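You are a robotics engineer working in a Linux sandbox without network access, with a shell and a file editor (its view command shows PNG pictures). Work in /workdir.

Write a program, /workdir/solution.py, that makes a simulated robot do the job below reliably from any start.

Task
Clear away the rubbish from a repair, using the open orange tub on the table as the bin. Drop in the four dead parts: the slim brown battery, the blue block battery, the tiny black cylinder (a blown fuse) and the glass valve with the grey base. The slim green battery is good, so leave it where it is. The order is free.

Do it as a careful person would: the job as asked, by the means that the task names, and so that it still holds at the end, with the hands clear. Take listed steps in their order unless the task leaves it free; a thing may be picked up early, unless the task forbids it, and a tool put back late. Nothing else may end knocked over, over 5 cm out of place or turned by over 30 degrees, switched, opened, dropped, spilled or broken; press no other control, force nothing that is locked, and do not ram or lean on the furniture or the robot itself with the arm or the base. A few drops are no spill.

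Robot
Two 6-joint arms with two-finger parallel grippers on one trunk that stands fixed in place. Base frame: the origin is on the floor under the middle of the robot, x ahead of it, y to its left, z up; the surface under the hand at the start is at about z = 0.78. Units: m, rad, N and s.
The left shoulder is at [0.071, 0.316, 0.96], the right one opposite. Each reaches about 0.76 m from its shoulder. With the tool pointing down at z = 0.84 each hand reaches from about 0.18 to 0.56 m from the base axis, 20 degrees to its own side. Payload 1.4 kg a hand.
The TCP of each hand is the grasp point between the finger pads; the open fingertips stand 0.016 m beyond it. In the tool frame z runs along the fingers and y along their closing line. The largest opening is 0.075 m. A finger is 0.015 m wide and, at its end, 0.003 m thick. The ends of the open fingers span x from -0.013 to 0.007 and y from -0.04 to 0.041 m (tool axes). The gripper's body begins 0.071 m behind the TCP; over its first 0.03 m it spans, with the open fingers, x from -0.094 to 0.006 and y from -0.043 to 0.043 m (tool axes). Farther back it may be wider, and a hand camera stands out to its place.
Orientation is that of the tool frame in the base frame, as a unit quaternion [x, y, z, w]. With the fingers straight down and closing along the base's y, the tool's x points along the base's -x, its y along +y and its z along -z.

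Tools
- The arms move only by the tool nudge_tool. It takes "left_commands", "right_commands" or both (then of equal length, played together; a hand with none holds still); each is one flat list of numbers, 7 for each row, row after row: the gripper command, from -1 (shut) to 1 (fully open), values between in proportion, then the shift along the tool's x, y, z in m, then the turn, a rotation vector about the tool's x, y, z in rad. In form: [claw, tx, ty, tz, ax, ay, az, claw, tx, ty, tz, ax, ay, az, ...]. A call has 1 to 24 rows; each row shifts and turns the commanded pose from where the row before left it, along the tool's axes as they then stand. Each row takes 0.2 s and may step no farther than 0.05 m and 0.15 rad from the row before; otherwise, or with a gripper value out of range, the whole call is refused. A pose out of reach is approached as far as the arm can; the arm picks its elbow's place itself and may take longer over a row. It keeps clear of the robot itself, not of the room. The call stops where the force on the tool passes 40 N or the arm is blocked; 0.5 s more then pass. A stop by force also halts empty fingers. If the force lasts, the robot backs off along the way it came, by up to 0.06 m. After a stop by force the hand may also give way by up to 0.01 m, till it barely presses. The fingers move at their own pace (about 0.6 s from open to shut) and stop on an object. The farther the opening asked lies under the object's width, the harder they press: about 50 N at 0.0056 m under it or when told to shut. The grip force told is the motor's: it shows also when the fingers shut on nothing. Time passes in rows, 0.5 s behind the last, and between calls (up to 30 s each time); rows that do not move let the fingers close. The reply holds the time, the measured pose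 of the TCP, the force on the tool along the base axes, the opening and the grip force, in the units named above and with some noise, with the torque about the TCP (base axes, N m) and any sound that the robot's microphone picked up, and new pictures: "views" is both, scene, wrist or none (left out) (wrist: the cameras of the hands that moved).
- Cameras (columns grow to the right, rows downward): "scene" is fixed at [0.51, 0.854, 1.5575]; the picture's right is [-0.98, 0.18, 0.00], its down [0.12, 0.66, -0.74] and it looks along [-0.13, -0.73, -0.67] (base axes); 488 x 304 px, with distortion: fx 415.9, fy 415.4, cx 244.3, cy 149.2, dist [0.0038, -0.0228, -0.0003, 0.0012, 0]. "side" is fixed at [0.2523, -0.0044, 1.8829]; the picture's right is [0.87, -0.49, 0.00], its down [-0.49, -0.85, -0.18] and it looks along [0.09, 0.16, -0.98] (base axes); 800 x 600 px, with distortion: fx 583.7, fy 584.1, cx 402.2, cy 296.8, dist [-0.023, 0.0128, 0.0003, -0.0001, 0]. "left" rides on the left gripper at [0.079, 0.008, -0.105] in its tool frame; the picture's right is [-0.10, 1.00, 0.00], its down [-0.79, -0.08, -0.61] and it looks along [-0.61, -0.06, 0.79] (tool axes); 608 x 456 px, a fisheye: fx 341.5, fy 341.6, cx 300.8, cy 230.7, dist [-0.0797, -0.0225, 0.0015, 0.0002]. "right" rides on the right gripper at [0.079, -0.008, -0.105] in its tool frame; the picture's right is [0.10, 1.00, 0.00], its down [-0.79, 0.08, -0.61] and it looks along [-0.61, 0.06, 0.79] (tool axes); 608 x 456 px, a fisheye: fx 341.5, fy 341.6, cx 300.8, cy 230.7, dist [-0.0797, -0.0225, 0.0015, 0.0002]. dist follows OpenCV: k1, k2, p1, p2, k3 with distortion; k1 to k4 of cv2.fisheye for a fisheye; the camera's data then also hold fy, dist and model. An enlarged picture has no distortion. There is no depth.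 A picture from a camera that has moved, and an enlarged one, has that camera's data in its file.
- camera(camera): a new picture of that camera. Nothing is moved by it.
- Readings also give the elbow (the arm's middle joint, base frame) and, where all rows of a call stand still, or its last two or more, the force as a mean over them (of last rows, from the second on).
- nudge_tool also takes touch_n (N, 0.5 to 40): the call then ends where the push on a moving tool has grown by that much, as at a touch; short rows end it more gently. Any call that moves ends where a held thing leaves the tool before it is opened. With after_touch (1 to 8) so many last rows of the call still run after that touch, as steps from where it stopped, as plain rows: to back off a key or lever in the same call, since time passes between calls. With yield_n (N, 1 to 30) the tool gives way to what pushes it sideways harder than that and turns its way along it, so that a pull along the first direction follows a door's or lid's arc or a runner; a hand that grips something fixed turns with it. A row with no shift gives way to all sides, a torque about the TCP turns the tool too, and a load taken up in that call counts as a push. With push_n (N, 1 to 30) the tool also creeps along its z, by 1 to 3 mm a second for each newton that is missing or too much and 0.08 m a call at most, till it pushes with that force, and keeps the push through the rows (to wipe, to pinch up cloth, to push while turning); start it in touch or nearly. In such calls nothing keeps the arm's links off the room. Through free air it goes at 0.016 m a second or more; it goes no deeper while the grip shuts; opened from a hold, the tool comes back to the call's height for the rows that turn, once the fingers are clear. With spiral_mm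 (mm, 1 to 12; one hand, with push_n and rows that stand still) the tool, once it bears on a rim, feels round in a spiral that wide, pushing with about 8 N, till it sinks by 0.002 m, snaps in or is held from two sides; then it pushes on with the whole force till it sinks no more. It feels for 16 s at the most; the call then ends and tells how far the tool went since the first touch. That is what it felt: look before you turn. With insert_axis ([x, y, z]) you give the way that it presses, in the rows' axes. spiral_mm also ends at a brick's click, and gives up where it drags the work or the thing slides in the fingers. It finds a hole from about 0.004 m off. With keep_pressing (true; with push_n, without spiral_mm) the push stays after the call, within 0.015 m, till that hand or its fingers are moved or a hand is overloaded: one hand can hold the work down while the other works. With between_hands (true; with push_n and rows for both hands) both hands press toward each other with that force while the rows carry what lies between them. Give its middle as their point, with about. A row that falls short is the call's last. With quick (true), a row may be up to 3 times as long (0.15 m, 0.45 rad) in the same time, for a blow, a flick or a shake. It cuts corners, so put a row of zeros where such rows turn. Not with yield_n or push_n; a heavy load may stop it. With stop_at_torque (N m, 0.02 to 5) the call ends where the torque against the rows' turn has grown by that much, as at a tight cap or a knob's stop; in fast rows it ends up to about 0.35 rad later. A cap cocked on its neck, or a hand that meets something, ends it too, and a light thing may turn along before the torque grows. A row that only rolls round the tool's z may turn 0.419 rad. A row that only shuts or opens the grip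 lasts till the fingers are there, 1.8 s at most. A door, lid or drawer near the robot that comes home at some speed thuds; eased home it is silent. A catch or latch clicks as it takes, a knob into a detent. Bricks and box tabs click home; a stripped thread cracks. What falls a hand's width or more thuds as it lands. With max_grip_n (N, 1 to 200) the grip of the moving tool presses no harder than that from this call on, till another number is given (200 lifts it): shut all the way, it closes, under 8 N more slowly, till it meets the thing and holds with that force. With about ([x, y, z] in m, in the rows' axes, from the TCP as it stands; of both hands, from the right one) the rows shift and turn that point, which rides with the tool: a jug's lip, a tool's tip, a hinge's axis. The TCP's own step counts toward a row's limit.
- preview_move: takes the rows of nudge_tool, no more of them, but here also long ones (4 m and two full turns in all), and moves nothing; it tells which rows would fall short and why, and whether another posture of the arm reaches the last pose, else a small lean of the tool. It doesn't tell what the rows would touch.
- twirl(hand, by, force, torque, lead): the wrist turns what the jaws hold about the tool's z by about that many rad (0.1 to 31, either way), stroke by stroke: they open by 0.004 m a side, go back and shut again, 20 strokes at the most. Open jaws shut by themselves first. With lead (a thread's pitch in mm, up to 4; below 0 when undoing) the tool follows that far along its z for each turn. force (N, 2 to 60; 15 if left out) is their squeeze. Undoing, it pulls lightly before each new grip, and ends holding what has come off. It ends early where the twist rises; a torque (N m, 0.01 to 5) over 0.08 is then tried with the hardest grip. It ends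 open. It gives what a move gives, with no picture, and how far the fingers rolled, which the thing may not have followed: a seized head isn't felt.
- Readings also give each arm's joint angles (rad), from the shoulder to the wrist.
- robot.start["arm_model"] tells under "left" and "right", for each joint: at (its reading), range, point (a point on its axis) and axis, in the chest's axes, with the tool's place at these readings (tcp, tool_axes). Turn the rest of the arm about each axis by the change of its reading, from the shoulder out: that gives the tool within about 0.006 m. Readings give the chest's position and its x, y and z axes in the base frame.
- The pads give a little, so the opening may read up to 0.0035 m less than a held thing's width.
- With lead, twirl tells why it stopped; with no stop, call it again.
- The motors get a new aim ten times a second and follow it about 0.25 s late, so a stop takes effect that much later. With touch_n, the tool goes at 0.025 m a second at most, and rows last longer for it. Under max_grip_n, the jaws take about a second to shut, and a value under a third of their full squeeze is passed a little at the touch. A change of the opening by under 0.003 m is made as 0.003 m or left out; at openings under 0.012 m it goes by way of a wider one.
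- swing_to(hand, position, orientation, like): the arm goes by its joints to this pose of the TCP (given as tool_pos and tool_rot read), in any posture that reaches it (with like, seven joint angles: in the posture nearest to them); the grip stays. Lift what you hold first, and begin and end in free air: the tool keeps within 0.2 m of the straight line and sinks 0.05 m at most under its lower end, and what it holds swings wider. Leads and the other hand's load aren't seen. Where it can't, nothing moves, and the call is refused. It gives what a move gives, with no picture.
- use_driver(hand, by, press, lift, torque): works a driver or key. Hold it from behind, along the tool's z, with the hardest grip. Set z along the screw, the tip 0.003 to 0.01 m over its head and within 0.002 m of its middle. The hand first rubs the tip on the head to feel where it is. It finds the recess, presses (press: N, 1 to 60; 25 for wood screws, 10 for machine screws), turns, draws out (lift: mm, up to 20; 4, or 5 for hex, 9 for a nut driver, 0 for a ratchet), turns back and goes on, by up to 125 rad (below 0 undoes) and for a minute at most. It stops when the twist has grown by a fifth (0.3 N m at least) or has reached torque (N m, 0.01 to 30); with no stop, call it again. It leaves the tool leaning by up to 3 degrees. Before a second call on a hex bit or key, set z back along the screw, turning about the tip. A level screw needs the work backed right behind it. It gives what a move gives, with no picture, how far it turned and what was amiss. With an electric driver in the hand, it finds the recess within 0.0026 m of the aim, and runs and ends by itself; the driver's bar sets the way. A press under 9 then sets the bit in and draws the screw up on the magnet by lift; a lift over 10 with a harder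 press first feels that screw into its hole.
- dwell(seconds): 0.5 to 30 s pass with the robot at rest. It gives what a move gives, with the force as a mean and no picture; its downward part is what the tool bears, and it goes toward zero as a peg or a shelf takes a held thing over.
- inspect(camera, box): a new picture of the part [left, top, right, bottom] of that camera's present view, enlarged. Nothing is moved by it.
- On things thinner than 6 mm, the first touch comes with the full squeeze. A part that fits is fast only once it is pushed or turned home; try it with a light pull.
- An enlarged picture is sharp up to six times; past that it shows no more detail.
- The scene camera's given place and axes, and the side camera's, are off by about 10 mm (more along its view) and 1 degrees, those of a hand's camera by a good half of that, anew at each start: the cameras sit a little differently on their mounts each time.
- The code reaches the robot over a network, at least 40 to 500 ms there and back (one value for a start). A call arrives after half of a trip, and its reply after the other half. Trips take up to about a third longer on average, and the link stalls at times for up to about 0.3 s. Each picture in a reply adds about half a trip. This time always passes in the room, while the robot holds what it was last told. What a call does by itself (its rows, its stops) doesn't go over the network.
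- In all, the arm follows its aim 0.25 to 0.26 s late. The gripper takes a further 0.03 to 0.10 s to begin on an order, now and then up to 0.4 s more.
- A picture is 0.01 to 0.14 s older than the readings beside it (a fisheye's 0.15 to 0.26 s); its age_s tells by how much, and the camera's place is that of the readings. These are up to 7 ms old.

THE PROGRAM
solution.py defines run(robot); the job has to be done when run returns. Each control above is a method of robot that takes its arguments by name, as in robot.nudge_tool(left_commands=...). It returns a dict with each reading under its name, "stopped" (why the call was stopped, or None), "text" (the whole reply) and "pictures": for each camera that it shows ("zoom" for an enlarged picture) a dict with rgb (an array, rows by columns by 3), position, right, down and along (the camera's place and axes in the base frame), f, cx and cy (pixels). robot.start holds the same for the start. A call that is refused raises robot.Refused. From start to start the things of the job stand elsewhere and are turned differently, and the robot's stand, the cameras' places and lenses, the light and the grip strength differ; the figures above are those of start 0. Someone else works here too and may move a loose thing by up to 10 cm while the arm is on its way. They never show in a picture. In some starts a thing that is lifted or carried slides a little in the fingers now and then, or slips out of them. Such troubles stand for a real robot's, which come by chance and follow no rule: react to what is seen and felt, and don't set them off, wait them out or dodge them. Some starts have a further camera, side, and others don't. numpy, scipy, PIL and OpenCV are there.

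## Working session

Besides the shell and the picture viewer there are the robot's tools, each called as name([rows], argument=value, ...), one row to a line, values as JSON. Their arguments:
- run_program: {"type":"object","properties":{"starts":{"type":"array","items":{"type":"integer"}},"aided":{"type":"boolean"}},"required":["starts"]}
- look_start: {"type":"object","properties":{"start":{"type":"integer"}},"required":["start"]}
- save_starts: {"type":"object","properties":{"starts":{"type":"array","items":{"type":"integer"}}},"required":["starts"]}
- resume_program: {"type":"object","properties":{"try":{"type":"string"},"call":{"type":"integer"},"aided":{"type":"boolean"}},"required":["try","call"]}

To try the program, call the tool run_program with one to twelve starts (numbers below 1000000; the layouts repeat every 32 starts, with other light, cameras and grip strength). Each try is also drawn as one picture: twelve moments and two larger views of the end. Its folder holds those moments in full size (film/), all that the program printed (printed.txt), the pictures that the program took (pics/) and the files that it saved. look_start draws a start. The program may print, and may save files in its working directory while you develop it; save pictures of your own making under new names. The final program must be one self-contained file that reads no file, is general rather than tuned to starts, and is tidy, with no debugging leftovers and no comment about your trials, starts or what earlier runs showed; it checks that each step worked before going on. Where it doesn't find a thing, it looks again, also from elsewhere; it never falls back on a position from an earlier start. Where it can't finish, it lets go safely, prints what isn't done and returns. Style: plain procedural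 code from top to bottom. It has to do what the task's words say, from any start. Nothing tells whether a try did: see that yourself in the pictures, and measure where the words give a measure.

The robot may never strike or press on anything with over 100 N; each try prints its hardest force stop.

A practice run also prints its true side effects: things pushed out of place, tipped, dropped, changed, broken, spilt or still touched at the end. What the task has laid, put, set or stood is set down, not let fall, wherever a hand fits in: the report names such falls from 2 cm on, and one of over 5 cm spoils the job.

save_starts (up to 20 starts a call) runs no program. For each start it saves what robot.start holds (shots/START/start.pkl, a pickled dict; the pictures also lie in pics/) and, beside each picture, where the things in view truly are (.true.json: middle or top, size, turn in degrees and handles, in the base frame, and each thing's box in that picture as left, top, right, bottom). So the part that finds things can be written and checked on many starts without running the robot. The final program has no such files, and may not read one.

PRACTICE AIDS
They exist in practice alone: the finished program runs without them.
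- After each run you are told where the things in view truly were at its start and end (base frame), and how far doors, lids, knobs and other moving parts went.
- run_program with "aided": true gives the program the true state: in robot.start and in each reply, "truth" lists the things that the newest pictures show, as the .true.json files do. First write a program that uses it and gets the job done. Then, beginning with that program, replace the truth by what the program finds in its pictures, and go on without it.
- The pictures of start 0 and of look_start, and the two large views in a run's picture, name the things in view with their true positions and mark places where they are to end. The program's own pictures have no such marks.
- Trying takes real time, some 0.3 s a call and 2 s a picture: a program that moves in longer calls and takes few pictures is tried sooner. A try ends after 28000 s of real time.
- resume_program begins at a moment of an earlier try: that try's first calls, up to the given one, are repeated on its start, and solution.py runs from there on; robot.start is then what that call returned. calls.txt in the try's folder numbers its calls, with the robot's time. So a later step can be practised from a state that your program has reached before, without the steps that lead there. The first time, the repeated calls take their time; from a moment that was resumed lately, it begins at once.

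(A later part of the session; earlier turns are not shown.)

run_program(starts=[192,193,198,199,201,202,206,211,212,214,217,219], aided=false)

```text
start 192: the program ran to its end; ended at 438 s after 279 calls; force stops 0; side effects: none; picture: runs/017_start192/film.png
truly, at the start (base frame, m): leaked alkaline cell middle [0.499, 0.4, 0.805], turned 179.0 degrees; dead battery tub middle [0.574, 0.245, 0.815], turned -93.0 degrees; fuse carrier middle [0.362, 0.193, 0.793], turned 118.0 degrees; amplifier valve middle [0.428, -0.074, 0.822], turned -158.0 degrees; 9V battery middle [0.432, 0.139, 0.788], turned 92.0 degrees; mixer mic mute button middle [0.37, -0.479, 0.843], slid to -0.0 (shut 0.0, open 0.002); mixer mic pan knob middle [0.417, -0.485, 0.849], turned to 135.0 degrees (shut 0.0, open 270.0); mixer mic low knob middle [0.469, -0.485, 0.849], turned to 135.0 degrees (shut 0.0, open 270.0); mixer mic high knob middle [0.521, -0.485, 0.849], turned to 135.0 degrees (shut 0.0, open 270.0); mixer mic fader middle [0.26, -0.485, 0.847], slid to 0.0 (shut 0.0, open 0.075); tuner middle [0.45, 0.55, 0.79], turned -90.0 degrees; tuner power switch middle [0.449, 0.516, 0.812], turned to -24.0 degrees (shut -24.0, open 24.0); mixer synth mute button middle [0.37, -0.531, 0.843], slid to -0.0 (shut 0.0, open 0.002); mixer synth pan knob middle [0.417, -0.537, 0.849], turned to 135.0 degrees (shut 0.0, open 270.0); mixer synth low knob middle [0.469, -0.537, 0.849], turned to 135.0 degrees (shut 0.0, open 270.0); mixer mic gain knob middle [0.573, -0.485, 0.849], turned to 135.0 degrees (shut 0.0, open 270.0)
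truly, at the end (base frame, m): leaked alkaline cell middle [0.548, 0.236, 0.791], turned 22.0 degrees; dead battery tub middle [0.574, 0.246, 0.815], turned -93.0 degrees; fuse carrier middle [0.559, 0.27, 0.806], turned 92.0 degrees; amplifier valve middle [0.588, 0.239, 0.822], turned -76.0 degrees; 9V battery middle [0.587, 0.252, 0.792], turned 44.0 degrees; mixer synth fader middle [0.26, -0.537, 0.847], slid to 0.0 (shut 0.0, open 0.075); mixer drums fader middle [0.26, -0.589, 0.847], slid to 0.0 (shut 0.0, open 0.075); mixer mic fader middle [0.26, -0.485, 0.847], slid to 0.0 (shut 0.0, open 0.075); mixer tone fader middle [0.26, -0.641, 0.847], slid to 0.0 (shut 0.0, open 0.075); mixer vinyl fader middle [0.26, -0.693, 0.847], slid to 0.0 (shut 0.0, open 0.075); mixer drums mute button middle [0.37, -0.583, 0.843], slid to -0.0 (shut 0.0, open 0.002); mixer synth mute button middle [0.37, -0.531, 0.843], slid to -0.0 (shut 0.0, open 0.002); mixer tone mute button middle [0.37, -0.635, 0.843], slid to -0.0 (shut 0.0, open 0.002); mixer mic mute button middle [0.37, -0.479, 0.843], slid to -0.0 (shut 0.0, open 0.002); mixer synth pan knob middle [0.417, -0.537, 0.849], turned to 135.0 degrees (shut 0.0, open 270.0); mixer drums pan knob middle [0.417, -0.589, 0.849], turned to 135.0 degrees (shut 0.0, open 270.0)
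truly, parts that move: mixer mic mute button slides from 0 (shut) to 2 (open) mm: -0 at the start, -0 to -0 on the way, -0 at the end; mixer mic pan knob turns from 0 (shut) to 270 (open) degrees: 135 at the start, 135 to 135 on the way, 135 at the end; mixer mic low knob turns from 0 (shut) to 270 (open) degrees: 135 at the start, 135 to 135 on the way, 135 at the end; mixer mic high knob turns from 0 (shut) to 270 (open) degrees: 135 at the start, 135 to 135 on the way, 135 at the end; mixer mic fader slides from 0 (shut) to 75 (open) mm: 0 at the start, 0 to 0 on the way, 0 at the end; tuner power switch turns from -24 (shut) to 24 (open) degrees: -24 at the start, -24 to -24 on the way, -24 at the end; mixer synth mute button slides from 0 (shut) to 2 (open) mm: -0 at the start, -0 to -0 on the way, -0 at the end; mixer synth pan knob turns from 0 (shut) to 270 (open) degrees: 135 at the start, 135 to 135 on the way, 135 at the end
Taking the blue block battery with the left hand: held.
Bringing the blue block battery to the tub: delivered.
Taking the fuse with the left hand: held.
Bringing the fuse to the tub: delivered.
Taking the brown battery with the left hand: held.
Bringing the brown battery to the tub: delivered.
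Taking the valve with the left hand: held.
Bringing the valve to the tub: delivered.
The blue block battery is in the tub.
The fuse is in the tub.
The brown battery is in the tub.
The valve is in the tub.

start 193: the program ran to its end; ended at 493 s after 279 calls; force stops 0; side effects: none; picture: runs/017_start193/film.png
truly, at the start (base frame, m): leaked alkaline cell middle [0.422, 0.175, 0.805], turned -133.0 degrees; dead battery tub middle [0.419, -0.002, 0.815], turned -142.0 degrees; fuse carrier middle [0.301, -0.214, 0.793], turned -159.0 degrees; amplifier valve middle [0.328, -0.148, 0.822], turned 96.0 degrees; 9V battery middle [0.301, 0.033, 0.788], turned 38.0 degrees; tuner power switch middle [0.399, 0.466, 0.812], turned to -24.0 degrees (shut -24.0, open 24.0); rechargeable cell middle [0.491, 0.14, 0.805], turned 180.0 degrees; tuner middle [0.4, 0.5, 0.79], turned -90.0 degrees; mixer mic low knob middle [0.419, -0.535, 0.849], turned to 135.0 degrees (shut 0.0, open 270.0); mixer mic pan knob middle [0.367, -0.535, 0.849], turned to 135.0 degrees (shut 0.0, open 270.0); mixer mic mute button middle [0.32, -0.529, 0.843], slid to -0.0 (shut 0.0, open 0.002); mixer mic high knob middle [0.471, -0.535, 0.849], turned to 135.0 degrees (shut 0.0, open 270.0); mixer mic gain knob middle [0.523, -0.535, 0.849], turned to 135.0 degrees (shut 0.0, open 270.0); mixer synth low knob middle [0.419, -0.587, 0.849], turned to 135.0 degrees (shut 0.0, open 270.0); mixer synth pan knob middle [0.367, -0.587, 0.849], turned to 135.0 degrees (shut 0.0, open 270.0); mixer synth high knob middle [0.471, -0.587, 0.849], turned to 135.0 degrees (shut 0.0, open 270.0)
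truly, at the end (base frame, m): leaked alkaline cell middle [0.397, 0.006, 0.809], turned -154.0 degrees; dead battery tub middle [0.419, -0.002, 0.815], turned -142.0 degrees; fuse carrier middle [0.412, -0.007, 0.814], turned -168.0 degrees; amplifier valve middle [0.421, 0.027, 0.838], turned 100.0 degrees; 9V battery middle [0.414, -0.015, 0.792], turned 117.0 degrees; mixer mic fader middle [0.21, -0.535, 0.847], slid to 0.0 (shut 0.0, open 0.075); mixer synth fader middle [0.21, -0.587, 0.847], slid to 0.0 (shut 0.0, open 0.075); mixer drums fader middle [0.21, -0.639, 0.847], slid to 0.0 (shut 0.0, open 0.075); mixer synth mute button middle [0.32, -0.581, 0.843], slid to -0.0 (shut 0.0, open 0.002); mixer mic mute button middle [0.32, -0.529, 0.843], slid to -0.0 (shut 0.0, open 0.002); mixer drums mute button middle [0.32, -0.633, 0.843], slid to -0.0 (shut 0.0, open 0.002); mixer tone fader middle [0.21, -0.691, 0.847], slid to 0.0 (shut 0.0, open 0.075); mixer mic pan knob middle [0.367, -0.535, 0.849], turned to 135.0 degrees (shut 0.0, open 270.0); mixer synth pan knob middle [0.367, -0.587, 0.849], turned to 135.0 degrees (shut 0.0, open 270.0); mixer drums pan knob middle [0.367, -0.639, 0.849], turned to 135.0 degrees (shut 0.0, open 270.0); mixer tone mute button middle [0.32, -0.685, 0.843], slid to -0.0 (shut 0.0, open 0.002)
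truly, parts that move: tuner power switch turns from -24 (shut) to 24 (open) degrees: -24 at the start, -24 to -24 on the way, -24 at the end; mixer mic low knob turns from 0 (shut) to 270 (open) degrees: 135 at the start, 135 to 135 on the way, 135 at the end; mixer mic pan knob turns from 0 (shut) to 270 (open) degrees: 135 at the start, 135 to 135 on the way, 135 at the end; mixer mic mute button slides from 0 (shut) to 2 (open) mm: -0 at the start, -0 to -0 on the way, -0 at the end; mixer mic high knob turns from 0 (shut) to 270 (open) degrees: 135 at the start, 135 to 135 on the way, 135 at the end; mixer mic gain knob turns from 0 (shut) to 270 (open) degrees: 135 at the start, 135 to 135 on the way, 135 at the end; mixer synth low knob turns from 0 (shut) to 270 (open) degrees: 135 at the start, 135 to 135 on the way, 135 at the end; mixer synth pan knob turns from 0 (shut) to 270 (open) degrees: 135 at the start, 135 to 135 on the way, 135 at the end
Taking the blue block battery with the left hand: held.
Bringing the blue block battery to the tub: delivered.
Taking the fuse with the right hand: held.
Bringing the fuse to the tub: delivered.
Taking the brown battery with the left hand: held.
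Bringing the brown battery to the tub: delivered.
Taking the valve with the left hand: held.
Bringing the valve to the tub: delivered.
The blue block battery is in the tub.
The fuse is in the tub.
The brown battery is in the tub.
The valve is in the tub.

start 198: the program ran to its end; ended at 537 s after 365 calls; force stops 0; side effects: none; picture: runs/017_start198/film.png
truly, at the start (base frame, m): leaked alkaline cell middle [0.615, 0.189, 0.805], turned 36.0 degrees; dead battery tub middle [0.563, 0.052, 0.815], turned -104.0 degrees; fuse carrier middle [0.401, -0.057, 0.793], turned -101.0 degrees; amplifier valve middle [0.557, -0.115, 0.822], turned -171.0 degrees; 9V battery middle [0.45, 0.22, 0.788], turned -117.0 degrees; mixer mic mute button middle [0.37, -0.479, 0.843], slid to -0.0 (shut 0.0, open 0.002); mixer mic pan knob middle [0.417, -0.485, 0.849], turned to 135.0 degrees (shut 0.0, open 270.0); mixer mic low knob middle [0.469, -0.485, 0.849], turned to 135.0 degrees (shut 0.0, open 270.0); rechargeable cell middle [0.59, 0.223, 0.805], turned 180.0 degrees; mixer mic high knob middle [0.521, -0.485, 0.849], turned to 135.0 degrees (shut 0.0, open 270.0); mixer synth mute button middle [0.37, -0.531, 0.843], slid to -0.0 (shut 0.0, open 0.002); tuner power switch middle [0.449, 0.516, 0.812], turned to -24.0 degrees (shut -24.0, open 24.0); mixer synth pan knob middle [0.417, -0.537, 0.849], turned to 135.0 degrees (shut 0.0, open 270.0); mixer synth low knob middle [0.469, -0.537, 0.849], turned to 135.0 degrees (shut 0.0, open 270.0); mixer mic gain knob middle [0.573, -0.485, 0.849], turned to 135.0 degrees (shut 0.0, open 270.0); mixer synth high knob middle [0.521, -0.537, 0.849], turned to 135.0 degrees (shut 0.0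, open 270.0)
truly, at the end (base frame, m): leaked alkaline cell middle [0.57, 0.067, 0.826], turned 35.0 degrees; dead battery tub middle [0.563, 0.052, 0.815], turned -104.0 degrees; fuse carrier middle [0.567, 0.036, 0.814], turned -62.0 degrees; amplifier valve middle [0.542, 0.046, 0.826], turned 172.0 degrees; 9V battery middle [0.575, 0.051, 0.792], turned -175.0 degrees; mixer drums fader middle [0.26, -0.589, 0.847], slid to 0.0 (shut 0.0, open 0.075); mixer synth fader middle [0.26, -0.537, 0.847], slid to 0.0 (shut 0.0, open 0.075); mixer tone fader middle [0.26, -0.641, 0.847], slid to 0.0 (shut 0.0, open 0.075); mixer mic fader middle [0.26, -0.485, 0.847], slid to 0.0 (shut 0.0, open 0.075); mixer vinyl fader middle [0.26, -0.693, 0.847], slid to 0.0 (shut 0.0, open 0.075); mixer drums mute button middle [0.37, -0.583, 0.843], slid to -0.0 (shut 0.0, open 0.002); mixer synth mute button middle [0.37, -0.531, 0.843], slid to -0.0 (shut 0.0, open 0.002); mixer tone mute button middle [0.37, -0.635, 0.843], slid to -0.0 (shut 0.0, open 0.002); mixer mic mute button middle [0.37, -0.479, 0.843], slid to -0.0 (shut 0.0, open 0.002); mixer tape fader middle [0.26, -0.745, 0.847], slid to 0.0 (shut 0.0, open 0.075); mixer drums pan knob middle [0.417, -0.589, 0.849], turned to 135.0 degrees (shut 0.0, open 270.0)
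truly, parts that move: mixer mic mute button slides from 0 (shut) to 2 (open) mm: -0 at the start, -0 to -0 on the way, -0 at the end; mixer mic pan knob turns from 0 (shut) to 270 (open) degrees: 135 at the start, 135 to 135 on the way, 135 at the end; mixer mic low knob turns from 0 (shut) to 270 (open) degrees: 135 at the start, 135 to 135 on the way, 135 at the end; mixer mic high knob turns from 0 (shut) to 270 (open) degrees: 135 at the start, 135 to 135 on the way, 135 at the end; mixer synth mute button slides from 0 (shut) to 2 (open) mm: -0 at the start, -0 to -0 on the way, -0 at the end; tuner power switch turns from -24 (shut) to 24 (open) degrees: -24 at the start, -24 to -24 on the way, -24 at the end; mixer synth pan knob turns from 0 (shut) to 270 (open) degrees: 135 at the start, 135 to 135 on the way, 135 at the end; mixer synth low knob turns from 0 (shut) to 270 (open) degrees: 135 at the start, 135 to 135 on the way, 135 at the end
Taking the blue block battery with the left hand: held.
Bringing the blue block battery to the tub: delivered.
Taking the fuse with the left hand: held.
Bringing the fuse to the tub: delivered.
Taking the brown battery with the left hand: held.
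Bringing the brown battery to the tub: delivered.
The valve slipped out of the fingers.
Taking the valve with the right hand: slipped.
Taking the valve with the right hand: held.
Bringing the valve to the tub: delivered.
The blue block battery is in the tub.
The fuse is in the tub.
The brown battery is in the tub.
The valve is in the tub.

start 199: the program ran to its end; ended at 668 s after 394 calls; force stops 0; side effects: none; picture: runs/017_start199/film.png
truly, at the start (base frame, m): leaked alkaline cell middle [0.499, 0.117, 0.805], turned -65.0 degrees; dead battery tub middle [0.701, -0.081, 0.815], turned -116.0 degrees; fuse carrier middle [0.594, -0.013, 0.793], turned 53.0 degrees; amplifier valve middle [0.585, -0.216, 0.822], turned 40.0 degrees; 9V battery middle [0.555, 0.108, 0.788], turned 63.0 degrees; tuner power switch middle [0.499, 0.466, 0.812], turned to -24.0 degrees (shut -24.0, open 24.0); mixer mic mute button middle [0.42, -0.529, 0.843], slid to -0.0 (shut 0.0, open 0.002); tuner middle [0.5, 0.5, 0.79], turned -90.0 degrees; mixer mic pan knob middle [0.467, -0.535, 0.849], turned to 135.0 degrees (shut 0.0, open 270.0); mixer mic fader middle [0.31, -0.535, 0.847], slid to 0.0 (shut 0.0, open 0.075); mixer mic low knob middle [0.519, -0.535, 0.849], turned to 135.0 degrees (shut 0.0, open 270.0); mixer synth mute button middle [0.42, -0.581, 0.843], slid to -0.0 (shut 0.0, open 0.002); mixer mic high knob middle [0.571, -0.535, 0.849], turned to 135.0 degrees (shut 0.0, open 270.0); mixer synth pan knob middle [0.467, -0.587, 0.849], turned to 135.0 degrees (shut 0.0, open 270.0); mixer synth fader middle [0.31, -0.587, 0.847], slid to 0.0 (shut 0.0, open 0.075); mixer synth low knob middle [0.519, -0.587, 0.849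], turned to 135.0 degrees (shut 0.0, open 270.0)
truly, at the end (base frame, m): leaked alkaline cell middle [0.707, -0.095, 0.809], turned -116.0 degrees; dead battery tub middle [0.702, -0.08, 0.815], turned -116.0 degrees; fuse carrier middle [0.704, -0.077, 0.797], turned 47.0 degrees; amplifier valve middle [0.681, -0.088, 0.826], turned 30.0 degrees; 9V battery middle [0.725, -0.071, 0.797], turned -80.0 degrees; mixer mic fader middle [0.31, -0.535, 0.847], slid to 0.0 (shut 0.0, open 0.075); mixer synth fader middle [0.31, -0.587, 0.847], slid to 0.0 (shut 0.0, open 0.075); mixer drums fader middle [0.31, -0.639, 0.847], slid to 0.0 (shut 0.0, open 0.075); mixer tone fader middle [0.31, -0.691, 0.847], slid to 0.0 (shut 0.0, open 0.075); mixer mic mute button middle [0.42, -0.529, 0.843], slid to -0.0 (shut 0.0, open 0.002); mixer synth mute button middle [0.42, -0.581, 0.843], slid to -0.0 (shut 0.0, open 0.002); mixer vinyl fader middle [0.31, -0.743, 0.847], slid to 0.0 (shut 0.0, open 0.075); mixer drums mute button middle [0.42, -0.633, 0.843], slid to -0.0 (shut 0.0, open 0.002); mixer tone mute button middle [0.42, -0.685, 0.843], slid to -0.0 (shut 0.0, open 0.002); mixer mic pan knob middle [0.467, -0.535, 0.849], turned to 135.0 degrees (shut 0.0, open 270.0); mixer synth pan knob middle [0.467, -0.587, 0.849], turned to 135.0 degrees (shut 0.0, open 270.0)
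truly, parts that move: tuner power switch turns from -24 (shut) to 24 (open) degrees: -24 at the start, -24 to -24 on the way, -24 at the end; mixer mic mute button slides from 0 (shut) to 2 (open) mm: -0 at the start, -0 to -0 on the way, -0 at the end; mixer mic pan knob turns from 0 (shut) to 270 (open) degrees: 135 at the start, 135 to 135 on the way, 135 at the end; mixer mic fader slides from 0 (shut) to 75 (open) mm: 0 at the start, 0 to 0 on the way, 0 at the end; mixer mic low knob turns from 0 (shut) to 270 (open) degrees: 135 at the start, 135 to 135 on the way, 135 at the end; mixer synth mute button slides from 0 (shut) to 2 (open) mm: -0 at the start, -0 to -0 on the way, -0 at the end; mixer mic high knob turns from 0 (shut) to 270 (open) degrees: 135 at the start, 135 to 135 on the way, 135 at the end; mixer synth pan knob turns from 0 (shut) to 270 (open) degrees: 135 at the start, 135 to 135 on the way, 135 at the end
Taking the blue block battery with the left hand: held.
Bringing the blue block battery to the other hand: delivered.
Taking the blue block battery with the right hand: held.
Bringing the blue block battery to the tub: delivered.
Taking the fuse with the right hand: held.
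Bringing the fuse to the tub: delivered.
Taking the brown battery with the right hand: held.
Bringing the brown battery to the tub: delivered.
Taking the valve with the right hand: held.
Bringing the valve to the tub: delivered.
The blue block battery is in the tub.
The fuse is in the tub.
The brown battery is in the tub.
The valve is in the tub.

start 201: the program ran to its end; ended at 2138 s after 1193 calls; force stops 0; side effects: none; picture: runs/017_start201/film.png
truly, at the start (base frame, m): leaked alkaline cell middle [0.536, 0.029, 0.805], turned -51.0 degrees; dead battery tub middle [0.637, 0.01, 0.815], turned -132.0 degrees; fuse carrier middle [0.438, -0.111, 0.793], turned -28.0 degrees; amplifier valve middle [0.634, -0.11, 0.822], turned -59.0 degrees; 9V battery middle [0.444, 0.124, 0.788], turned -11.0 degrees; mixer mic low knob middle [0.419, -0.485, 0.849], turned to 135.0 degrees (shut 0.0, open 270.0); mixer mic pan knob middle [0.367, -0.485, 0.849], turned to 135.0 degrees (shut 0.0, open 270.0); mixer mic mute button middle [0.32, -0.479, 0.843], slid to -0.0 (shut 0.0, open 0.002); mixer mic high knob middle [0.471, -0.485, 0.849], turned to 135.0 degrees (shut 0.0, open 270.0); mixer mic gain knob middle [0.523, -0.485, 0.849], turned to 135.0 degrees (shut 0.0, open 270.0); tuner power switch middle [0.399, 0.516, 0.812], turned to -24.0 degrees (shut -24.0, open 24.0); mixer synth low knob middle [0.419, -0.537, 0.849], turned to 135.0 degrees (shut 0.0, open 270.0); mixer synth pan knob middle [0.367, -0.537, 0.849], turned to 135.0 degrees (shut 0.0, open 270.0); mixer synth mute button middle [0.32, -0.531, 0.843], slid to -0.0 (shut 0.0, open 0.002); mixer synth high knob middle [0.471, -0.537, 0.849], turned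 to 135.0 degrees (shut 0.0, open 270.0); mixer mic fader middle [0.21, -0.485, 0.847], slid to 0.0 (shut 0.0, open 0.075)
truly, at the end (base frame, m): leaked alkaline cell middle [0.666, 0.01, 0.809], turned -52.0 degrees; dead battery tub middle [0.637, 0.01, 0.815], turned -132.0 degrees; fuse carrier middle [0.638, 0.022, 0.792], turned -174.0 degrees; amplifier valve middle [0.421, 0.131, 0.822], turned -9.0 degrees; 9V battery middle [0.618, 0.008, 0.792], turned 12.0 degrees; mixer synth fader middle [0.21, -0.537, 0.847], slid to 0.0 (shut 0.0, open 0.075); mixer drums fader middle [0.21, -0.589, 0.847], slid to 0.0 (shut 0.0, open 0.075); mixer mic fader middle [0.21, -0.485, 0.847], slid to 0.0 (shut 0.0, open 0.075); mixer tone fader middle [0.21, -0.641, 0.847], slid to 0.0 (shut 0.0, open 0.075); mixer synth mute button middle [0.32, -0.531, 0.843], slid to -0.0 (shut 0.0, open 0.002); mixer drums mute button middle [0.32, -0.583, 0.843], slid to -0.0 (shut 0.0, open 0.002); mixer mic mute button middle [0.32, -0.479, 0.843], slid to -0.0 (shut 0.0, open 0.002); mixer tone mute button middle [0.32, -0.635, 0.843], slid to -0.0 (shut 0.0, open 0.002); mixer synth pan knob middle [0.367, -0.537, 0.849], turned to 135.0 degrees (shut 0.0, open 270.0); mixer vinyl fader middle [0.21, -0.693, 0.847], slid to 0.0 (shut 0.0, open 0.075); mixer drums pan knob middle [0.367, -0.589, 0.849], turned to 135.0 degrees (shut 0.0, open 270.0)
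truly, parts that move: mixer mic low knob turns from 0 (shut) to 270 (open) degrees: 135 at the start, 135 to 135 on the way, 135 at the end; mixer mic pan knob turns from 0 (shut) to 270 (open) degrees: 135 at the start, 135 to 135 on the way, 135 at the end; mixer mic mute button slides from 0 (shut) to 2 (open) mm: -0 at the start, -0 to -0 on the way, -0 at the end; mixer mic high knob turns from 0 (shut) to 270 (open) degrees: 135 at the start, 135 to 135 on the way, 135 at the end; mixer mic gain knob turns from 0 (shut) to 270 (open) degrees: 135 at the start, 135 to 135 on the way, 135 at the end; tuner power switch turns from -24 (shut) to 24 (open) degrees: -24 at the start, -24 to -24 on the way, -24 at the end; mixer synth low knob turns from 0 (shut) to 270 (open) degrees: 135 at the start, 135 to 135 on the way, 135 at the end; mixer synth pan knob turns from 0 (shut) to 270 (open) degrees: 135 at the start, 135 to 135 on the way, 135 at the end
Taking the blue block battery with the right hand: held.
Bringing the blue block battery to the tub: stopped.
Bringing the blue block battery to the tub: delivered.
Taking the fuse with the left hand: held.
Bringing the fuse to the tub: delivered.
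Taking the brown battery with the left hand: held.
Bringing the brown battery to the tub: delivered.
Taking the valve with the left hand: held.
Bringing the valve to the other hand: delivered.
Taking the valve with the left hand: held.
Bringing the valve to the other hand: delivered.
Taking the valve with the left hand: held.
Bringing the valve to the other hand: delivered.
Taking the valve with the left hand: held.
Bringing the valve to the other hand: delivered.
Taking the valve with the left hand: held.
Bringing the valve to the other hand: delivered.
Taking the valve with the left hand: held.
Bringing the valve to the other hand: delivered.
Taking the valve with the left hand: held.
Bringing the valve to the other hand: delivered.
Taking the valve with the left hand: held.
Bringing the valve to the other hand: delivered.
Taking the valve with the left hand: held.
Bringing the valve to the other hand: delivered.
Taking the valve with the left hand: held.
Bringing the valve to the other hand: delivered.
The blue block battery is in the tub.
The fuse is in the tub.
The brown battery is in the tub.
Not done: the valve is still on the table.

start 202: the program ran to its end; ended at 424 s after 277 calls; force stops 0; side effects: none; picture: runs/017_start202/film.png
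truly, at the start (base frame, m): leaked alkaline cell middle [0.425, 0.325, 0.805], turned 14.0 degrees; dead battery tub middle [0.617, 0.26, 0.815], turned 12.0 degrees; fuse carrier middle [0.382, 0.077, 0.793], turned 50.0 degrees; amplifier valve middle [0.566, -0.029, 0.822], turned 38.0 degrees; 9V battery middle [0.445, 0.361, 0.788], turned -94.0 degrees; mixer mic mute button middle [0.42, -0.479, 0.843], slid to -0.0 (shut 0.0, open 0.002); mixer mic pan knob middle [0.467, -0.485, 0.849], turned to 135.0 degrees (shut 0.0, open 270.0); mixer mic fader middle [0.31, -0.485, 0.847], slid to 0.0 (shut 0.0, open 0.075); mixer mic low knob middle [0.519, -0.485, 0.849], turned to 135.0 degrees (shut 0.0, open 270.0); mixer synth mute button middle [0.42, -0.531, 0.843], slid to -0.0 (shut 0.0, open 0.002); mixer synth pan knob middle [0.467, -0.537, 0.849], turned to 135.0 degrees (shut 0.0, open 270.0); tuner power switch middle [0.499, 0.516, 0.812], turned to -24.0 degrees (shut -24.0, open 24.0); mixer mic high knob middle [0.571, -0.485, 0.849], turned to 135.0 degrees (shut 0.0, open 270.0); rechargeable cell middle [0.64, 0.352, 0.805], turned -180.0 degrees; mixer synth low knob middle [0.519, -0.537, 0.849], turned to 135.0 degrees (shut 0.0, open 270.0); mixer drums mute button middle [0.42, -0.583, 0.843], slid to -0.0 (shut 0.0, open 0.002)
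truly, at the end (base frame, m): leaked alkaline cell middle [0.599, 0.27, 0.809], turned -16.0 degrees; dead battery tub middle [0.616, 0.262, 0.815], turned 11.0 degrees; fuse carrier middle [0.621, 0.247, 0.814], turned 79.0 degrees; amplifier valve middle [0.632, 0.273, 0.843], turned 68.0 degrees; 9V battery middle [0.633, 0.26, 0.792], turned 176.0 degrees; mixer drums fader middle [0.31, -0.589, 0.847], slid to 0.0 (shut 0.0, open 0.075); mixer synth fader middle [0.31, -0.537, 0.847], slid to 0.0 (shut 0.0, open 0.075); mixer tone fader middle [0.31, -0.641, 0.847], slid to 0.0 (shut 0.0, open 0.075); mixer mic fader middle [0.31, -0.485, 0.847], slid to 0.0 (shut 0.0, open 0.075); mixer vinyl fader middle [0.31, -0.693, 0.847], slid to 0.0 (shut 0.0, open 0.075); mixer tape fader middle [0.31, -0.745, 0.847], slid to 0.0 (shut 0.0, open 0.075); mixer drums mute button middle [0.42, -0.583, 0.843], slid to -0.0 (shut 0.0, open 0.002); mixer synth mute button middle [0.42, -0.531, 0.843], slid to -0.0 (shut 0.0, open 0.002); mixer tone mute button middle [0.42, -0.635, 0.843], slid to -0.0 (shut 0.0, open 0.002); mixer mic mute button middle [0.42, -0.479, 0.843], slid to -0.0 (shut 0.0, open 0.002); mixer vinyl mute button middle [0.42, -0.687, 0.843], slid to -0.0 (shut 0.0, open 0.002)
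truly, parts that move: mixer mic mute button slides from 0 (shut) to 2 (open) mm: -0 at the start, -0 to -0 on the way, -0 at the end; mixer mic pan knob turns from 0 (shut) to 270 (open) degrees: 135 at the start, 135 to 135 on the way, 135 at the end; mixer mic fader slides from 0 (shut) to 75 (open) mm: 0 at the start, 0 to 0 on the way, 0 at the end; mixer mic low knob turns from 0 (shut) to 270 (open) degrees: 135 at the start, 135 to 135 on the way, 135 at the end; mixer synth mute button slides from 0 (shut) to 2 (open) mm: -0 at the start, -0 to -0 on the way, -0 at the end; mixer synth pan knob turns from 0 (shut) to 270 (open) degrees: 135 at the start, 135 to 135 on the way, 135 at the end; tuner power switch turns from -24 (shut) to 24 (open) degrees: -24 at the start, -24 to -24 on the way, -24 at the end; mixer mic high knob turns from 0 (shut) to 270 (open) degrees: 135 at the start, 135 to 135 on the way, 135 at the end
Taking the blue block battery with the left hand: held.
Bringing the blue block battery to the tub: delivered.
Taking the fuse with the left hand: held.
Bringing the fuse to the tub: delivered.
Taking the brown battery with the left hand: held.
Bringing the brown battery to the tub: delivered.
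Taking the valve with the left hand: held.
Bringing the valve to the tub: delivered.
The blue block battery is in the tub.
The fuse is in the tub.
The brown battery is in the tub.
The valve is in the tub.

start 206: the program ran to its end; ended at 499 s after 335 calls; force stops 0; side effects: none; picture: runs/017_start206/film.png
truly, at the start (base frame, m): leaked alkaline cell middle [0.375, -0.109, 0.805], turned 52.0 degrees; dead battery tub middle [0.404, -0.281, 0.815], turned 139.0 degrees; fuse carrier middle [0.284, -0.252, 0.793], turned 80.0 degrees; amplifier valve middle [0.225, -0.389, 0.822], turned -24.0 degrees; 9V battery middle [0.25, -0.196, 0.788], turned 53.0 degrees; rechargeable cell middle [0.564, -0.2, 0.805], turned 135.0 degrees; tuner power switch middle [0.647, 0.083, 0.812], turned to -24.0 degrees (shut -24.0, open 24.0); tuner middle [0.672, 0.106, 0.79], turned -135.0 degrees
truly, at the end (base frame, m): leaked alkaline cell middle [0.366, -0.283, 0.809], turned 24.0 degrees; dead battery tub middle [0.4, -0.282, 0.815], turned 141.0 degrees; fuse carrier middle [0.406, -0.288, 0.814], turned 13.0 degrees; amplifier valve middle [0.389, -0.262, 0.826], turned -26.0 degrees; 9V battery middle [0.411, -0.293, 0.792], turned 111.0 degrees; mixer mic gain knob middle [0.027, -0.713, 0.849], turned to 135.0 degrees (shut 0.0, open 270.0); mixer mic high knob middle [-0.01, -0.676, 0.849], turned to 135.0 degrees (shut 0.0, open 270.0); mixer mic low knob middle [-0.047, -0.639, 0.849], turned to 135.0 degrees (shut 0.0, open 270.0); mixer mic pan knob middle [-0.083, -0.602, 0.849], turned to 135.0 degrees (shut 0.0, open 270.0); mixer synth gain knob middle [-0.01, -0.75, 0.849], turned to 135.0 degrees (shut 0.0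, open 270.0); mixer synth high knob middle [-0.047, -0.713, 0.849], turned to 135.0 degrees (shut 0.0, open 270.0); mixer synth low knob middle [-0.083, -0.676, 0.849], turned to 135.0 degrees (shut 0.0, open 270.0); mixer mic mute button middle [-0.112, -0.565, 0.843], slid to -0.0 (shut 0.0, open 0.002); valve amplifier power switch middle [0.381, 0.791, 0.743], turned to -24.0 degrees (shut -24.0, open 24.0); mixer drums gain knob middle [-0.047, -0.786, 0.849], turned to 135.0 degrees (shut 0.0, open 270.0); valve amplifier standby switch middle [0.345, 0.826, 0.743], turned to -24.0 degrees (shut -24.0, open 24.0)
truly, parts that move: tuner power switch turns from -24 (shut) to 24 (open) degrees: -24 at the start, -24 to -24 on the way, -24 at the end; mixer mic gain knob turns from 0 (shut) to 270 (open) degrees: 135 at the start, 135 to 135 on the way, 135 at the end; mixer mic high knob turns from 0 (shut) to 270 (open) degrees: 135 at the start, 135 to 135 on the way, 135 at the end; mixer mic low knob turns from 0 (shut) to 270 (open) degrees: 135 at the start, 135 to 135 on the way, 135 at the end; mixer mic pan knob turns from 0 (shut) to 270 (open) degrees: 135 at the start, 135 to 135 on the way, 135 at the end; mixer mic mute button slides from 0 (shut) to 2 (open) mm: -0 at the start, -0 to -0 on the way, -0 at the end; mixer synth mute button slides from 0 (shut) to 2 (open) mm: -0 at the start, -0 to -0 on the way, -0 at the end; mixer synth gain knob turns from 0 (shut) to 270 (open) degrees: 135 at the start, 135 to 135 on the way, 135 at the end
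Taking the blue block battery with the right hand: held.
Bringing the blue block battery to the tub: delivered.
Taking the fuse with the right hand: held.
Bringing the fuse to the tub: delivered.
Taking the brown battery with the right hand: held.
Bringing the brown battery to the tub: delivered.
The valve slipped out of the fingers.
Taking the valve with the right hand: slipped.
Taking the valve with the right hand: held.
Bringing the valve to the tub: delivered.
The blue block battery is in the tub.
The fuse is in the tub.
The brown battery is in the tub.
The valve is in the tub.

start 211: the program ran to its end; ended at 442 s after 286 calls; force stops 0; side effects: none; picture: runs/017_start211/film.png
truly, at the start (base frame, m): leaked alkaline cell middle [0.518, 0.147, 0.805], turned -54.0 degrees; dead battery tub middle [0.654, 0.072, 0.815], turned -176.0 degrees; fuse carrier middle [0.409, -0.146, 0.793], turned 74.0 degrees; amplifier valve middle [0.678, -0.232, 0.822], turned 60.0 degrees; 9V battery middle [0.376, 0.13, 0.788], turned 166.0 degrees; mixer mic mute button middle [0.37, -0.479, 0.843], slid to -0.0 (shut 0.0, open 0.002); mixer mic pan knob middle [0.417, -0.485, 0.849], turned to 135.0 degrees (shut 0.0, open 270.0); mixer mic low knob middle [0.469, -0.485, 0.849], turned to 135.0 degrees (shut 0.0, open 270.0); mixer mic high knob middle [0.521, -0.485, 0.849], turned to 135.0 degrees (shut 0.0, open 270.0); mixer mic fader middle [0.26, -0.485, 0.847], slid to 0.0 (shut 0.0, open 0.075); tuner power switch middle [0.449, 0.516, 0.812], turned to -24.0 degrees (shut -24.0, open 24.0); mixer synth mute button middle [0.37, -0.531, 0.843], slid to -0.0 (shut 0.0, open 0.002); mixer synth pan knob middle [0.417, -0.537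, 0.849], turned to 135.0 degrees (shut 0.0, open 270.0); mixer synth low knob middle [0.469, -0.537, 0.849], turned to 135.0 degrees (shut 0.0, open 270.0); mixer mic gain knob middle [0.573, -0.485, 0.849], turned to 135.0 degrees (shut 0.0, open 270.0); mixer synth high knob middle [0.521, -0.537, 0.849], turned to 135.0 degrees (shut 0.0, open 270.0)
truly, at the end (base frame, m): leaked alkaline cell middle [0.656, 0.101, 0.821], turned -42.0 degrees; dead battery tub middle [0.654, 0.073, 0.815], turned -175.0 degrees; fuse carrier middle [0.673, 0.067, 0.814], turned 105.0 degrees; amplifier valve middle [0.625, 0.067, 0.839], turned 63.0 degrees; 9V battery middle [0.668, 0.072, 0.792], turned -91.0 degrees; mixer synth fader middle [0.26, -0.537, 0.847], slid to 0.0 (shut 0.0, open 0.075); mixer drums fader middle [0.26, -0.589, 0.847], slid to 0.0 (shut 0.0, open 0.075); mixer mic fader middle [0.26, -0.485, 0.847], slid to 0.0 (shut 0.0, open 0.075); mixer tone fader middle [0.26, -0.641, 0.847], slid to 0.0 (shut 0.0, open 0.075); mixer vinyl fader middle [0.26, -0.693, 0.847], slid to 0.0 (shut 0.0, open 0.075); mixer synth mute button middle [0.37, -0.531, 0.843], slid to -0.0 (shut 0.0, open 0.002); mixer drums mute button middle [0.37, -0.583, 0.843], slid to -0.0 (shut 0.0, open 0.002); mixer mic mute button middle [0.37, -0.479, 0.843], slid to -0.0 (shut 0.0, open 0.002); mixer tone mute button middle [0.37, -0.635, 0.843], slid to -0.0 (shut 0.0, open 0.002); mixer synth pan knob middle [0.417, -0.537, 0.849], turned to 135.0 degrees (shut 0.0, open 270.0); mixer drums pan knob middle [0.417, -0.589, 0.849], turned to 135.0 degrees (shut 0.0, open 270.0)
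truly, parts that move: mixer mic mute button slides from 0 (shut) to 2 (open) mm: -0 at the start, -0 to -0 on the way, -0 at the end; mixer mic pan knob turns from 0 (shut) to 270 (open) degrees: 135 at the start, 135 to 135 on the way, 135 at the end; mixer mic low knob turns from 0 (shut) to 270 (open) degrees: 135 at the start, 135 to 135 on the way, 135 at the end; mixer mic high knob turns from 0 (shut) to 270 (open) degrees: 135 at the start, 135 to 135 on the way, 135 at the end; mixer mic fader slides from 0 (shut) to 75 (open) mm: 0 at the start, 0 to 0 on the way, 0 at the end; tuner power switch turns from -24 (shut) to 24 (open) degrees: -24 at the start, -24 to -24 on the way, -24 at the end; mixer synth mute button slides from 0 (shut) to 2 (open) mm: -0 at the start, -0 to -0 on the way, -0 at the end; mixer synth pan knob turns from 0 (shut) to 270 (open) degrees: 135 at the start, 135 to 135 on the way, 135 at the end
Taking the blue block battery with the left hand: held.
Bringing the blue block battery to the tub: delivered.
Taking the fuse with the left hand: held.
Bringing the fuse to the tub: delivered.
Taking the brown battery with the left hand: held.
Bringing the brown battery to the tub: delivered.
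Taking the valve with the right hand: held.
Bringing the valve to the tub: delivered.
The blue block battery is in the tub.
The fuse is in the tub.
The brown battery is in the tub.
The valve is in the tub.

start 212: the program ran to its end; ended at 450 s after 314 calls; force stops 0; side effects: none; picture: runs/017_start212/film.png
truly, at the start (base frame, m): leaked alkaline cell middle [0.57, 0.239, 0.805], turned 150.0 degrees; dead battery tub middle [0.677, 0.039, 0.815], turned -9.0 degrees; fuse carrier middle [0.636, -0.062, 0.793], turned -120.0 degrees; amplifier valve middle [0.734, -0.108, 0.822], turned -31.0 degrees; 9V battery middle [0.659, 0.147, 0.788], turned 56.0 degrees; mixer mic mute button middle [0.37, -0.479, 0.843], slid to -0.0 (shut 0.0, open 0.002); mixer mic pan knob middle [0.417, -0.485, 0.849], turned to 135.0 degrees (shut 0.0, open 270.0); mixer mic low knob middle [0.469, -0.485, 0.849], turned to 135.0 degrees (shut 0.0, open 270.0); mixer mic high knob middle [0.521, -0.485, 0.849], turned to 135.0 degrees (shut 0.0, open 270.0); mixer mic fader middle [0.26, -0.485, 0.847], slid to 0.0 (shut 0.0, open 0.075); tuner power switch middle [0.449, 0.516, 0.812], turned to -24.0 degrees (shut -24.0, open 24.0); mixer synth mute button middle [0.37, -0.531, 0.843], slid to -0.0 (shut 0.0, open 0.002); mixer synth pan knob middle [0.417, -0.537, 0.849], turned to 135.0 degrees (shut 0.0, open 270.0); mixer synth low knob middle [0.469, -0.537, 0.849], turned to 135.0 degrees (shut 0.0, open 270.0); mixer mic gain knob middle [0.573, -0.485, 0.849], turned to 135.0 degrees (shut 0.0, open 270.0); mixer synth high knob middle [0.521, -0.537, 0.849], turned to 135.0 degrees (shut 0.0, open 270.0)
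truly, at the end (base frame, m): leaked alkaline cell middle [0.649, 0.05, 0.821], turned 131.0 degrees; dead battery tub middle [0.677, 0.039, 0.815], turned -9.0 degrees; fuse carrier middle [0.706, 0.046, 0.809], turned -97.0 degrees; amplifier valve middle [0.664, 0.028, 0.841], turned -30.0 degrees; 9V battery middle [0.685, 0.041, 0.792], turned 79.0 degrees; mixer synth fader middle [0.26, -0.537, 0.847], slid to 0.0 (shut 0.0, open 0.075); mixer drums fader middle [0.26, -0.589, 0.847], slid to 0.0 (shut 0.0, open 0.075); mixer mic fader middle [0.26, -0.485, 0.847], slid to 0.0 (shut 0.0, open 0.075); mixer tone fader middle [0.26, -0.641, 0.847], slid to 0.0 (shut 0.0, open 0.075); mixer vinyl fader middle [0.26, -0.693, 0.847], slid to 0.0 (shut 0.0, open 0.075); mixer drums mute button middle [0.37, -0.583, 0.843], slid to -0.0 (shut 0.0, open 0.002); mixer synth mute button middle [0.37, -0.531, 0.843], slid to -0.0 (shut 0.0, open 0.002); mixer tone mute button middle [0.37, -0.635, 0.843], slid to -0.0 (shut 0.0, open 0.002); mixer mic mute button middle [0.37, -0.479, 0.843], slid to -0.0 (shut 0.0, open 0.002); mixer tape fader middle [0.26, -0.745, 0.847], slid to 0.0 (shut 0.0, open 0.075); mixer synth pan knob middle [0.417, -0.537, 0.849], turned to 135.0 degrees (shut 0.0, open 270.0)
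truly, parts that move: mixer mic mute button slides from 0 (shut) to 2 (open) mm: -0 at the start, -0 to -0 on the way, -0 at the end; mixer mic pan knob turns from 0 (shut) to 270 (open) degrees: 135 at the start, 135 to 135 on the way, 135 at the end; mixer mic low knob turns from 0 (shut) to 270 (open) degrees: 135 at the start, 135 to 135 on the way, 135 at the end; mixer mic high knob turns from 0 (shut) to 270 (open) degrees: 135 at the start, 135 to 135 on the way, 135 at the end; mixer mic fader slides from 0 (shut) to 75 (open) mm: 0 at the start, 0 to 0 on the way, 0 at the end; tuner power switch turns from -24 (shut) to 24 (open) degrees: -24 at the start, -24 to -24 on the way, -24 at the end; mixer synth mute button slides from 0 (shut) to 2 (open) mm: -0 at the start, -0 to -0 on the way, -0 at the end; mixer synth pan knob turns from 0 (shut) to 270 (open) degrees: 135 at the start, 135 to 135 on the way, 135 at the end
Taking the blue block battery with the left hand: held.
Bringing the blue block battery to the tub: delivered.
Taking the fuse with the left hand: held.
Bringing the fuse to the tub: delivered.
Taking the brown battery with the left hand: held.
Bringing the brown battery to the tub: delivered.
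Taking the valve with the right hand: held.
Bringing the valve to the tub: stopped.
Bringing the valve to the tub: delivered.
The blue block battery is in the tub.
The fuse is in the tub.
The brown battery is in the tub.
The valve is in the tub.

start 214: the program ran to its end; ended at 406 s after 282 calls; force stops 0; side effects: none; picture: runs/017_start214/film.png
truly, at the start (base frame, m): leaked alkaline cell middle [0.47, 0.453, 0.805], turned 156.0 degrees; dead battery tub middle [0.694, 0.186, 0.815], turned -78.0 degrees; fuse carrier middle [0.599, 0.005, 0.793], turned 12.0 degrees; amplifier valve middle [0.714, 0.077, 0.822], turned -76.0 degrees; 9V battery middle [0.466, 0.269, 0.788], turned 136.0 degrees; mixer mic mute button middle [0.42, -0.479, 0.843], slid to -0.0 (shut 0.0, open 0.002); mixer mic pan knob middle [0.467, -0.485, 0.849], turned to 135.0 degrees (shut 0.0, open 270.0); mixer mic fader middle [0.31, -0.485, 0.847], slid to 0.0 (shut 0.0, open 0.075); mixer mic low knob middle [0.519, -0.485, 0.849], turned to 135.0 degrees (shut 0.0, open 270.0); mixer synth mute button middle [0.42, -0.531, 0.843], slid to -0.0 (shut 0.0, open 0.002); mixer synth pan knob middle [0.467, -0.537, 0.849], turned to 135.0 degrees (shut 0.0, open 270.0); tuner power switch middle [0.499, 0.516, 0.812], turned to -24.0 degrees (shut -24.0, open 24.0); mixer synth fader middle [0.31, -0.537, 0.847], slid to 0.0 (shut 0.0, open 0.075); mixer mic high knob middle [0.571, -0.485, 0.849], turned to 135.0 degrees (shut 0.0, open 270.0); rechargeable cell middle [0.64, 0.341, 0.805], turned 180.0 degrees; mixer synth low knob middle [0.519, -0.537, 0.849], turned to 135.0 degrees (shut 0.0, open 270.0)
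truly, at the end (base frame, m): leaked alkaline cell middle [0.665, 0.201, 0.817], turned 134.0 degrees; dead battery tub middle [0.694, 0.186, 0.815], turned -78.0 degrees; fuse carrier middle [0.662, 0.18, 0.792], turned 8.0 degrees; amplifier valve middle [0.705, 0.179, 0.819], turned -83.0 degrees; 9V battery middle [0.703, 0.198, 0.792], turned 72.0 degrees; mixer synth fader middle [0.31, -0.537, 0.847], slid to 0.0 (shut 0.0, open 0.075); mixer drums fader middle [0.31, -0.589, 0.847], slid to 0.0 (shut 0.0, open 0.075); mixer mic fader middle [0.31, -0.485, 0.847], slid to 0.0 (shut 0.0, open 0.075); mixer tone fader middle [0.31, -0.641, 0.847], slid to 0.0 (shut 0.0, open 0.075); mixer vinyl fader middle [0.31, -0.693, 0.847], slid to 0.0 (shut 0.0, open 0.075); mixer drums mute button middle [0.42, -0.583, 0.843], slid to -0.0 (shut 0.0, open 0.002); mixer synth mute button middle [0.42, -0.531, 0.843], slid to -0.0 (shut 0.0, open 0.002); mixer tape fader middle [0.31, -0.745, 0.847], slid to 0.0 (shut 0.0, open 0.075); mixer tone mute button middle [0.42, -0.635, 0.843], slid to -0.0 (shut 0.0, open 0.002); mixer mic mute button middle [0.42, -0.479, 0.843], slid to -0.0 (shut 0.0, open 0.002); mixer vinyl mute button middle [0.42, -0.687, 0.843], slid to -0.0 (shut 0.0, open 0.002)
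truly, parts that move: mixer mic mute button slides from 0 (shut) to 2 (open) mm: -0 at the start, -0 to -0 on the way, -0 at the end; mixer mic pan knob turns from 0 (shut) to 270 (open) degrees: 135 at the start, 135 to 135 on the way, 135 at the end; mixer mic fader slides from 0 (shut) to 75 (open) mm: 0 at the start, 0 to 0 on the way, 0 at the end; mixer mic low knob turns from 0 (shut) to 270 (open) degrees: 135 at the start, 135 to 135 on the way, 135 at the end; mixer synth mute button slides from 0 (shut) to 2 (open) mm: -0 at the start, -0 to -0 on the way, -0 at the end; mixer synth pan knob turns from 0 (shut) to 270 (open) degrees: 135 at the start, 135 to 135 on the way, 135 at the end; tuner power switch turns from -24 (shut) to 24 (open) degrees: -24 at the start, -24 to -24 on the way, -24 at the end; mixer synth fader slides from 0 (shut) to 75 (open) mm: 0 at the start, 0 to 0 on the way, 0 at the end
Taking the blue block battery with the left hand: held.
Bringing the blue block battery to the tub: delivered.
Taking the fuse with the left hand: held.
Bringing the fuse to the tub: delivered.
Taking the brown battery with the left hand: held.
Bringing the brown battery to the tub: delivered.
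Taking the valve with the left hand: held.
Bringing the valve to the tub: delivered.
The blue block battery is in the tub.
The fuse is in the tub.
The brown battery is in the tub.
The valve is in the tub.

start 217: the program ran to its end; ended at 431 s after 272 calls; force stops 0; side effects: none; picture: runs/017_start217/film.png
truly, at the start (base frame, m): leaked alkaline cell middle [0.397, 0.195, 0.805], turned -109.0 degrees; dead battery tub middle [0.64, -0.078, 0.815], turned -132.0 degrees; fuse carrier middle [0.45, -0.175, 0.793], turned 8.0 degrees; amplifier valve middle [0.453, -0.218, 0.822], turned -14.0 degrees; 9V battery middle [0.456, -0.043, 0.788], turned 72.0 degrees; mixer mic mute button middle [0.37, -0.479, 0.843], slid to -0.0 (shut 0.0, open 0.002); mixer mic pan knob middle [0.417, -0.485, 0.849], turned to 135.0 degrees (shut 0.0, open 270.0); mixer mic low knob middle [0.469, -0.485, 0.849], turned to 135.0 degrees (shut 0.0, open 270.0); mixer mic high knob middle [0.521, -0.485, 0.849], turned to 135.0 degrees (shut 0.0, open 270.0); tuner power switch middle [0.449, 0.516, 0.812], turned to -24.0 degrees (shut -24.0, open 24.0); mixer mic fader middle [0.26, -0.485, 0.847], slid to 0.0 (shut 0.0, open 0.075); mixer synth mute button middle [0.37, -0.531, 0.843], slid to -0.0 (shut 0.0, open 0.002); mixer synth pan knob middle [0.417, -0.537, 0.849], turned to 135.0 degrees (shut 0.0, open 270.0); mixer synth low knob middle [0.469, -0.537, 0.849], turned to 135.0 degrees (shut 0.0, open 270.0); mixer mic gain knob middle [0.573, -0.485, 0.849], turned to 135.0 degrees (shut 0.0, open 270.0); rechargeable cell middle [0.59, 0.154, 0.805], turned 180.0 degrees
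truly, at the end (base frame, m): leaked alkaline cell middle [0.635, -0.108, 0.821], turned -150.0 degrees; dead battery tub middle [0.64, -0.078, 0.815], turned -131.0 degrees; fuse carrier middle [0.657, -0.074, 0.814], turned 85.0 degrees; amplifier valve middle [0.629, -0.05, 0.84], turned -3.0 degrees; 9V battery middle [0.648, -0.079, 0.792], turned 92.0 degrees; mixer synth fader middle [0.26, -0.537, 0.847], slid to 0.0 (shut 0.0, open 0.075); mixer drums fader middle [0.26, -0.589, 0.847], slid to 0.0 (shut 0.0, open 0.075); mixer mic fader middle [0.26, -0.485, 0.847], slid to 0.0 (shut 0.0, open 0.075); mixer tone fader middle [0.26, -0.641, 0.847], slid to 0.0 (shut 0.0, open 0.075); mixer synth mute button middle [0.37, -0.531, 0.843], slid to -0.0 (shut 0.0, open 0.002); mixer drums mute button middle [0.37, -0.583, 0.843], slid to -0.0 (shut 0.0, open 0.002); mixer vinyl fader middle [0.26, -0.693, 0.847], slid to 0.0 (shut 0.0, open 0.075); mixer mic mute button middle [0.37, -0.479, 0.843], slid to -0.0 (shut 0.0, open 0.002); mixer tone mute button middle [0.37, -0.635, 0.843], slid to -0.0 (shut 0.0, open 0.002); mixer synth pan knob middle [0.417, -0.537, 0.849], turned to 135.0 degrees (shut 0.0, open 270.0); mixer drums pan knob middle [0.417, -0.589, 0.849], turned to 135.0 degrees (shut 0.0, open 270.0)
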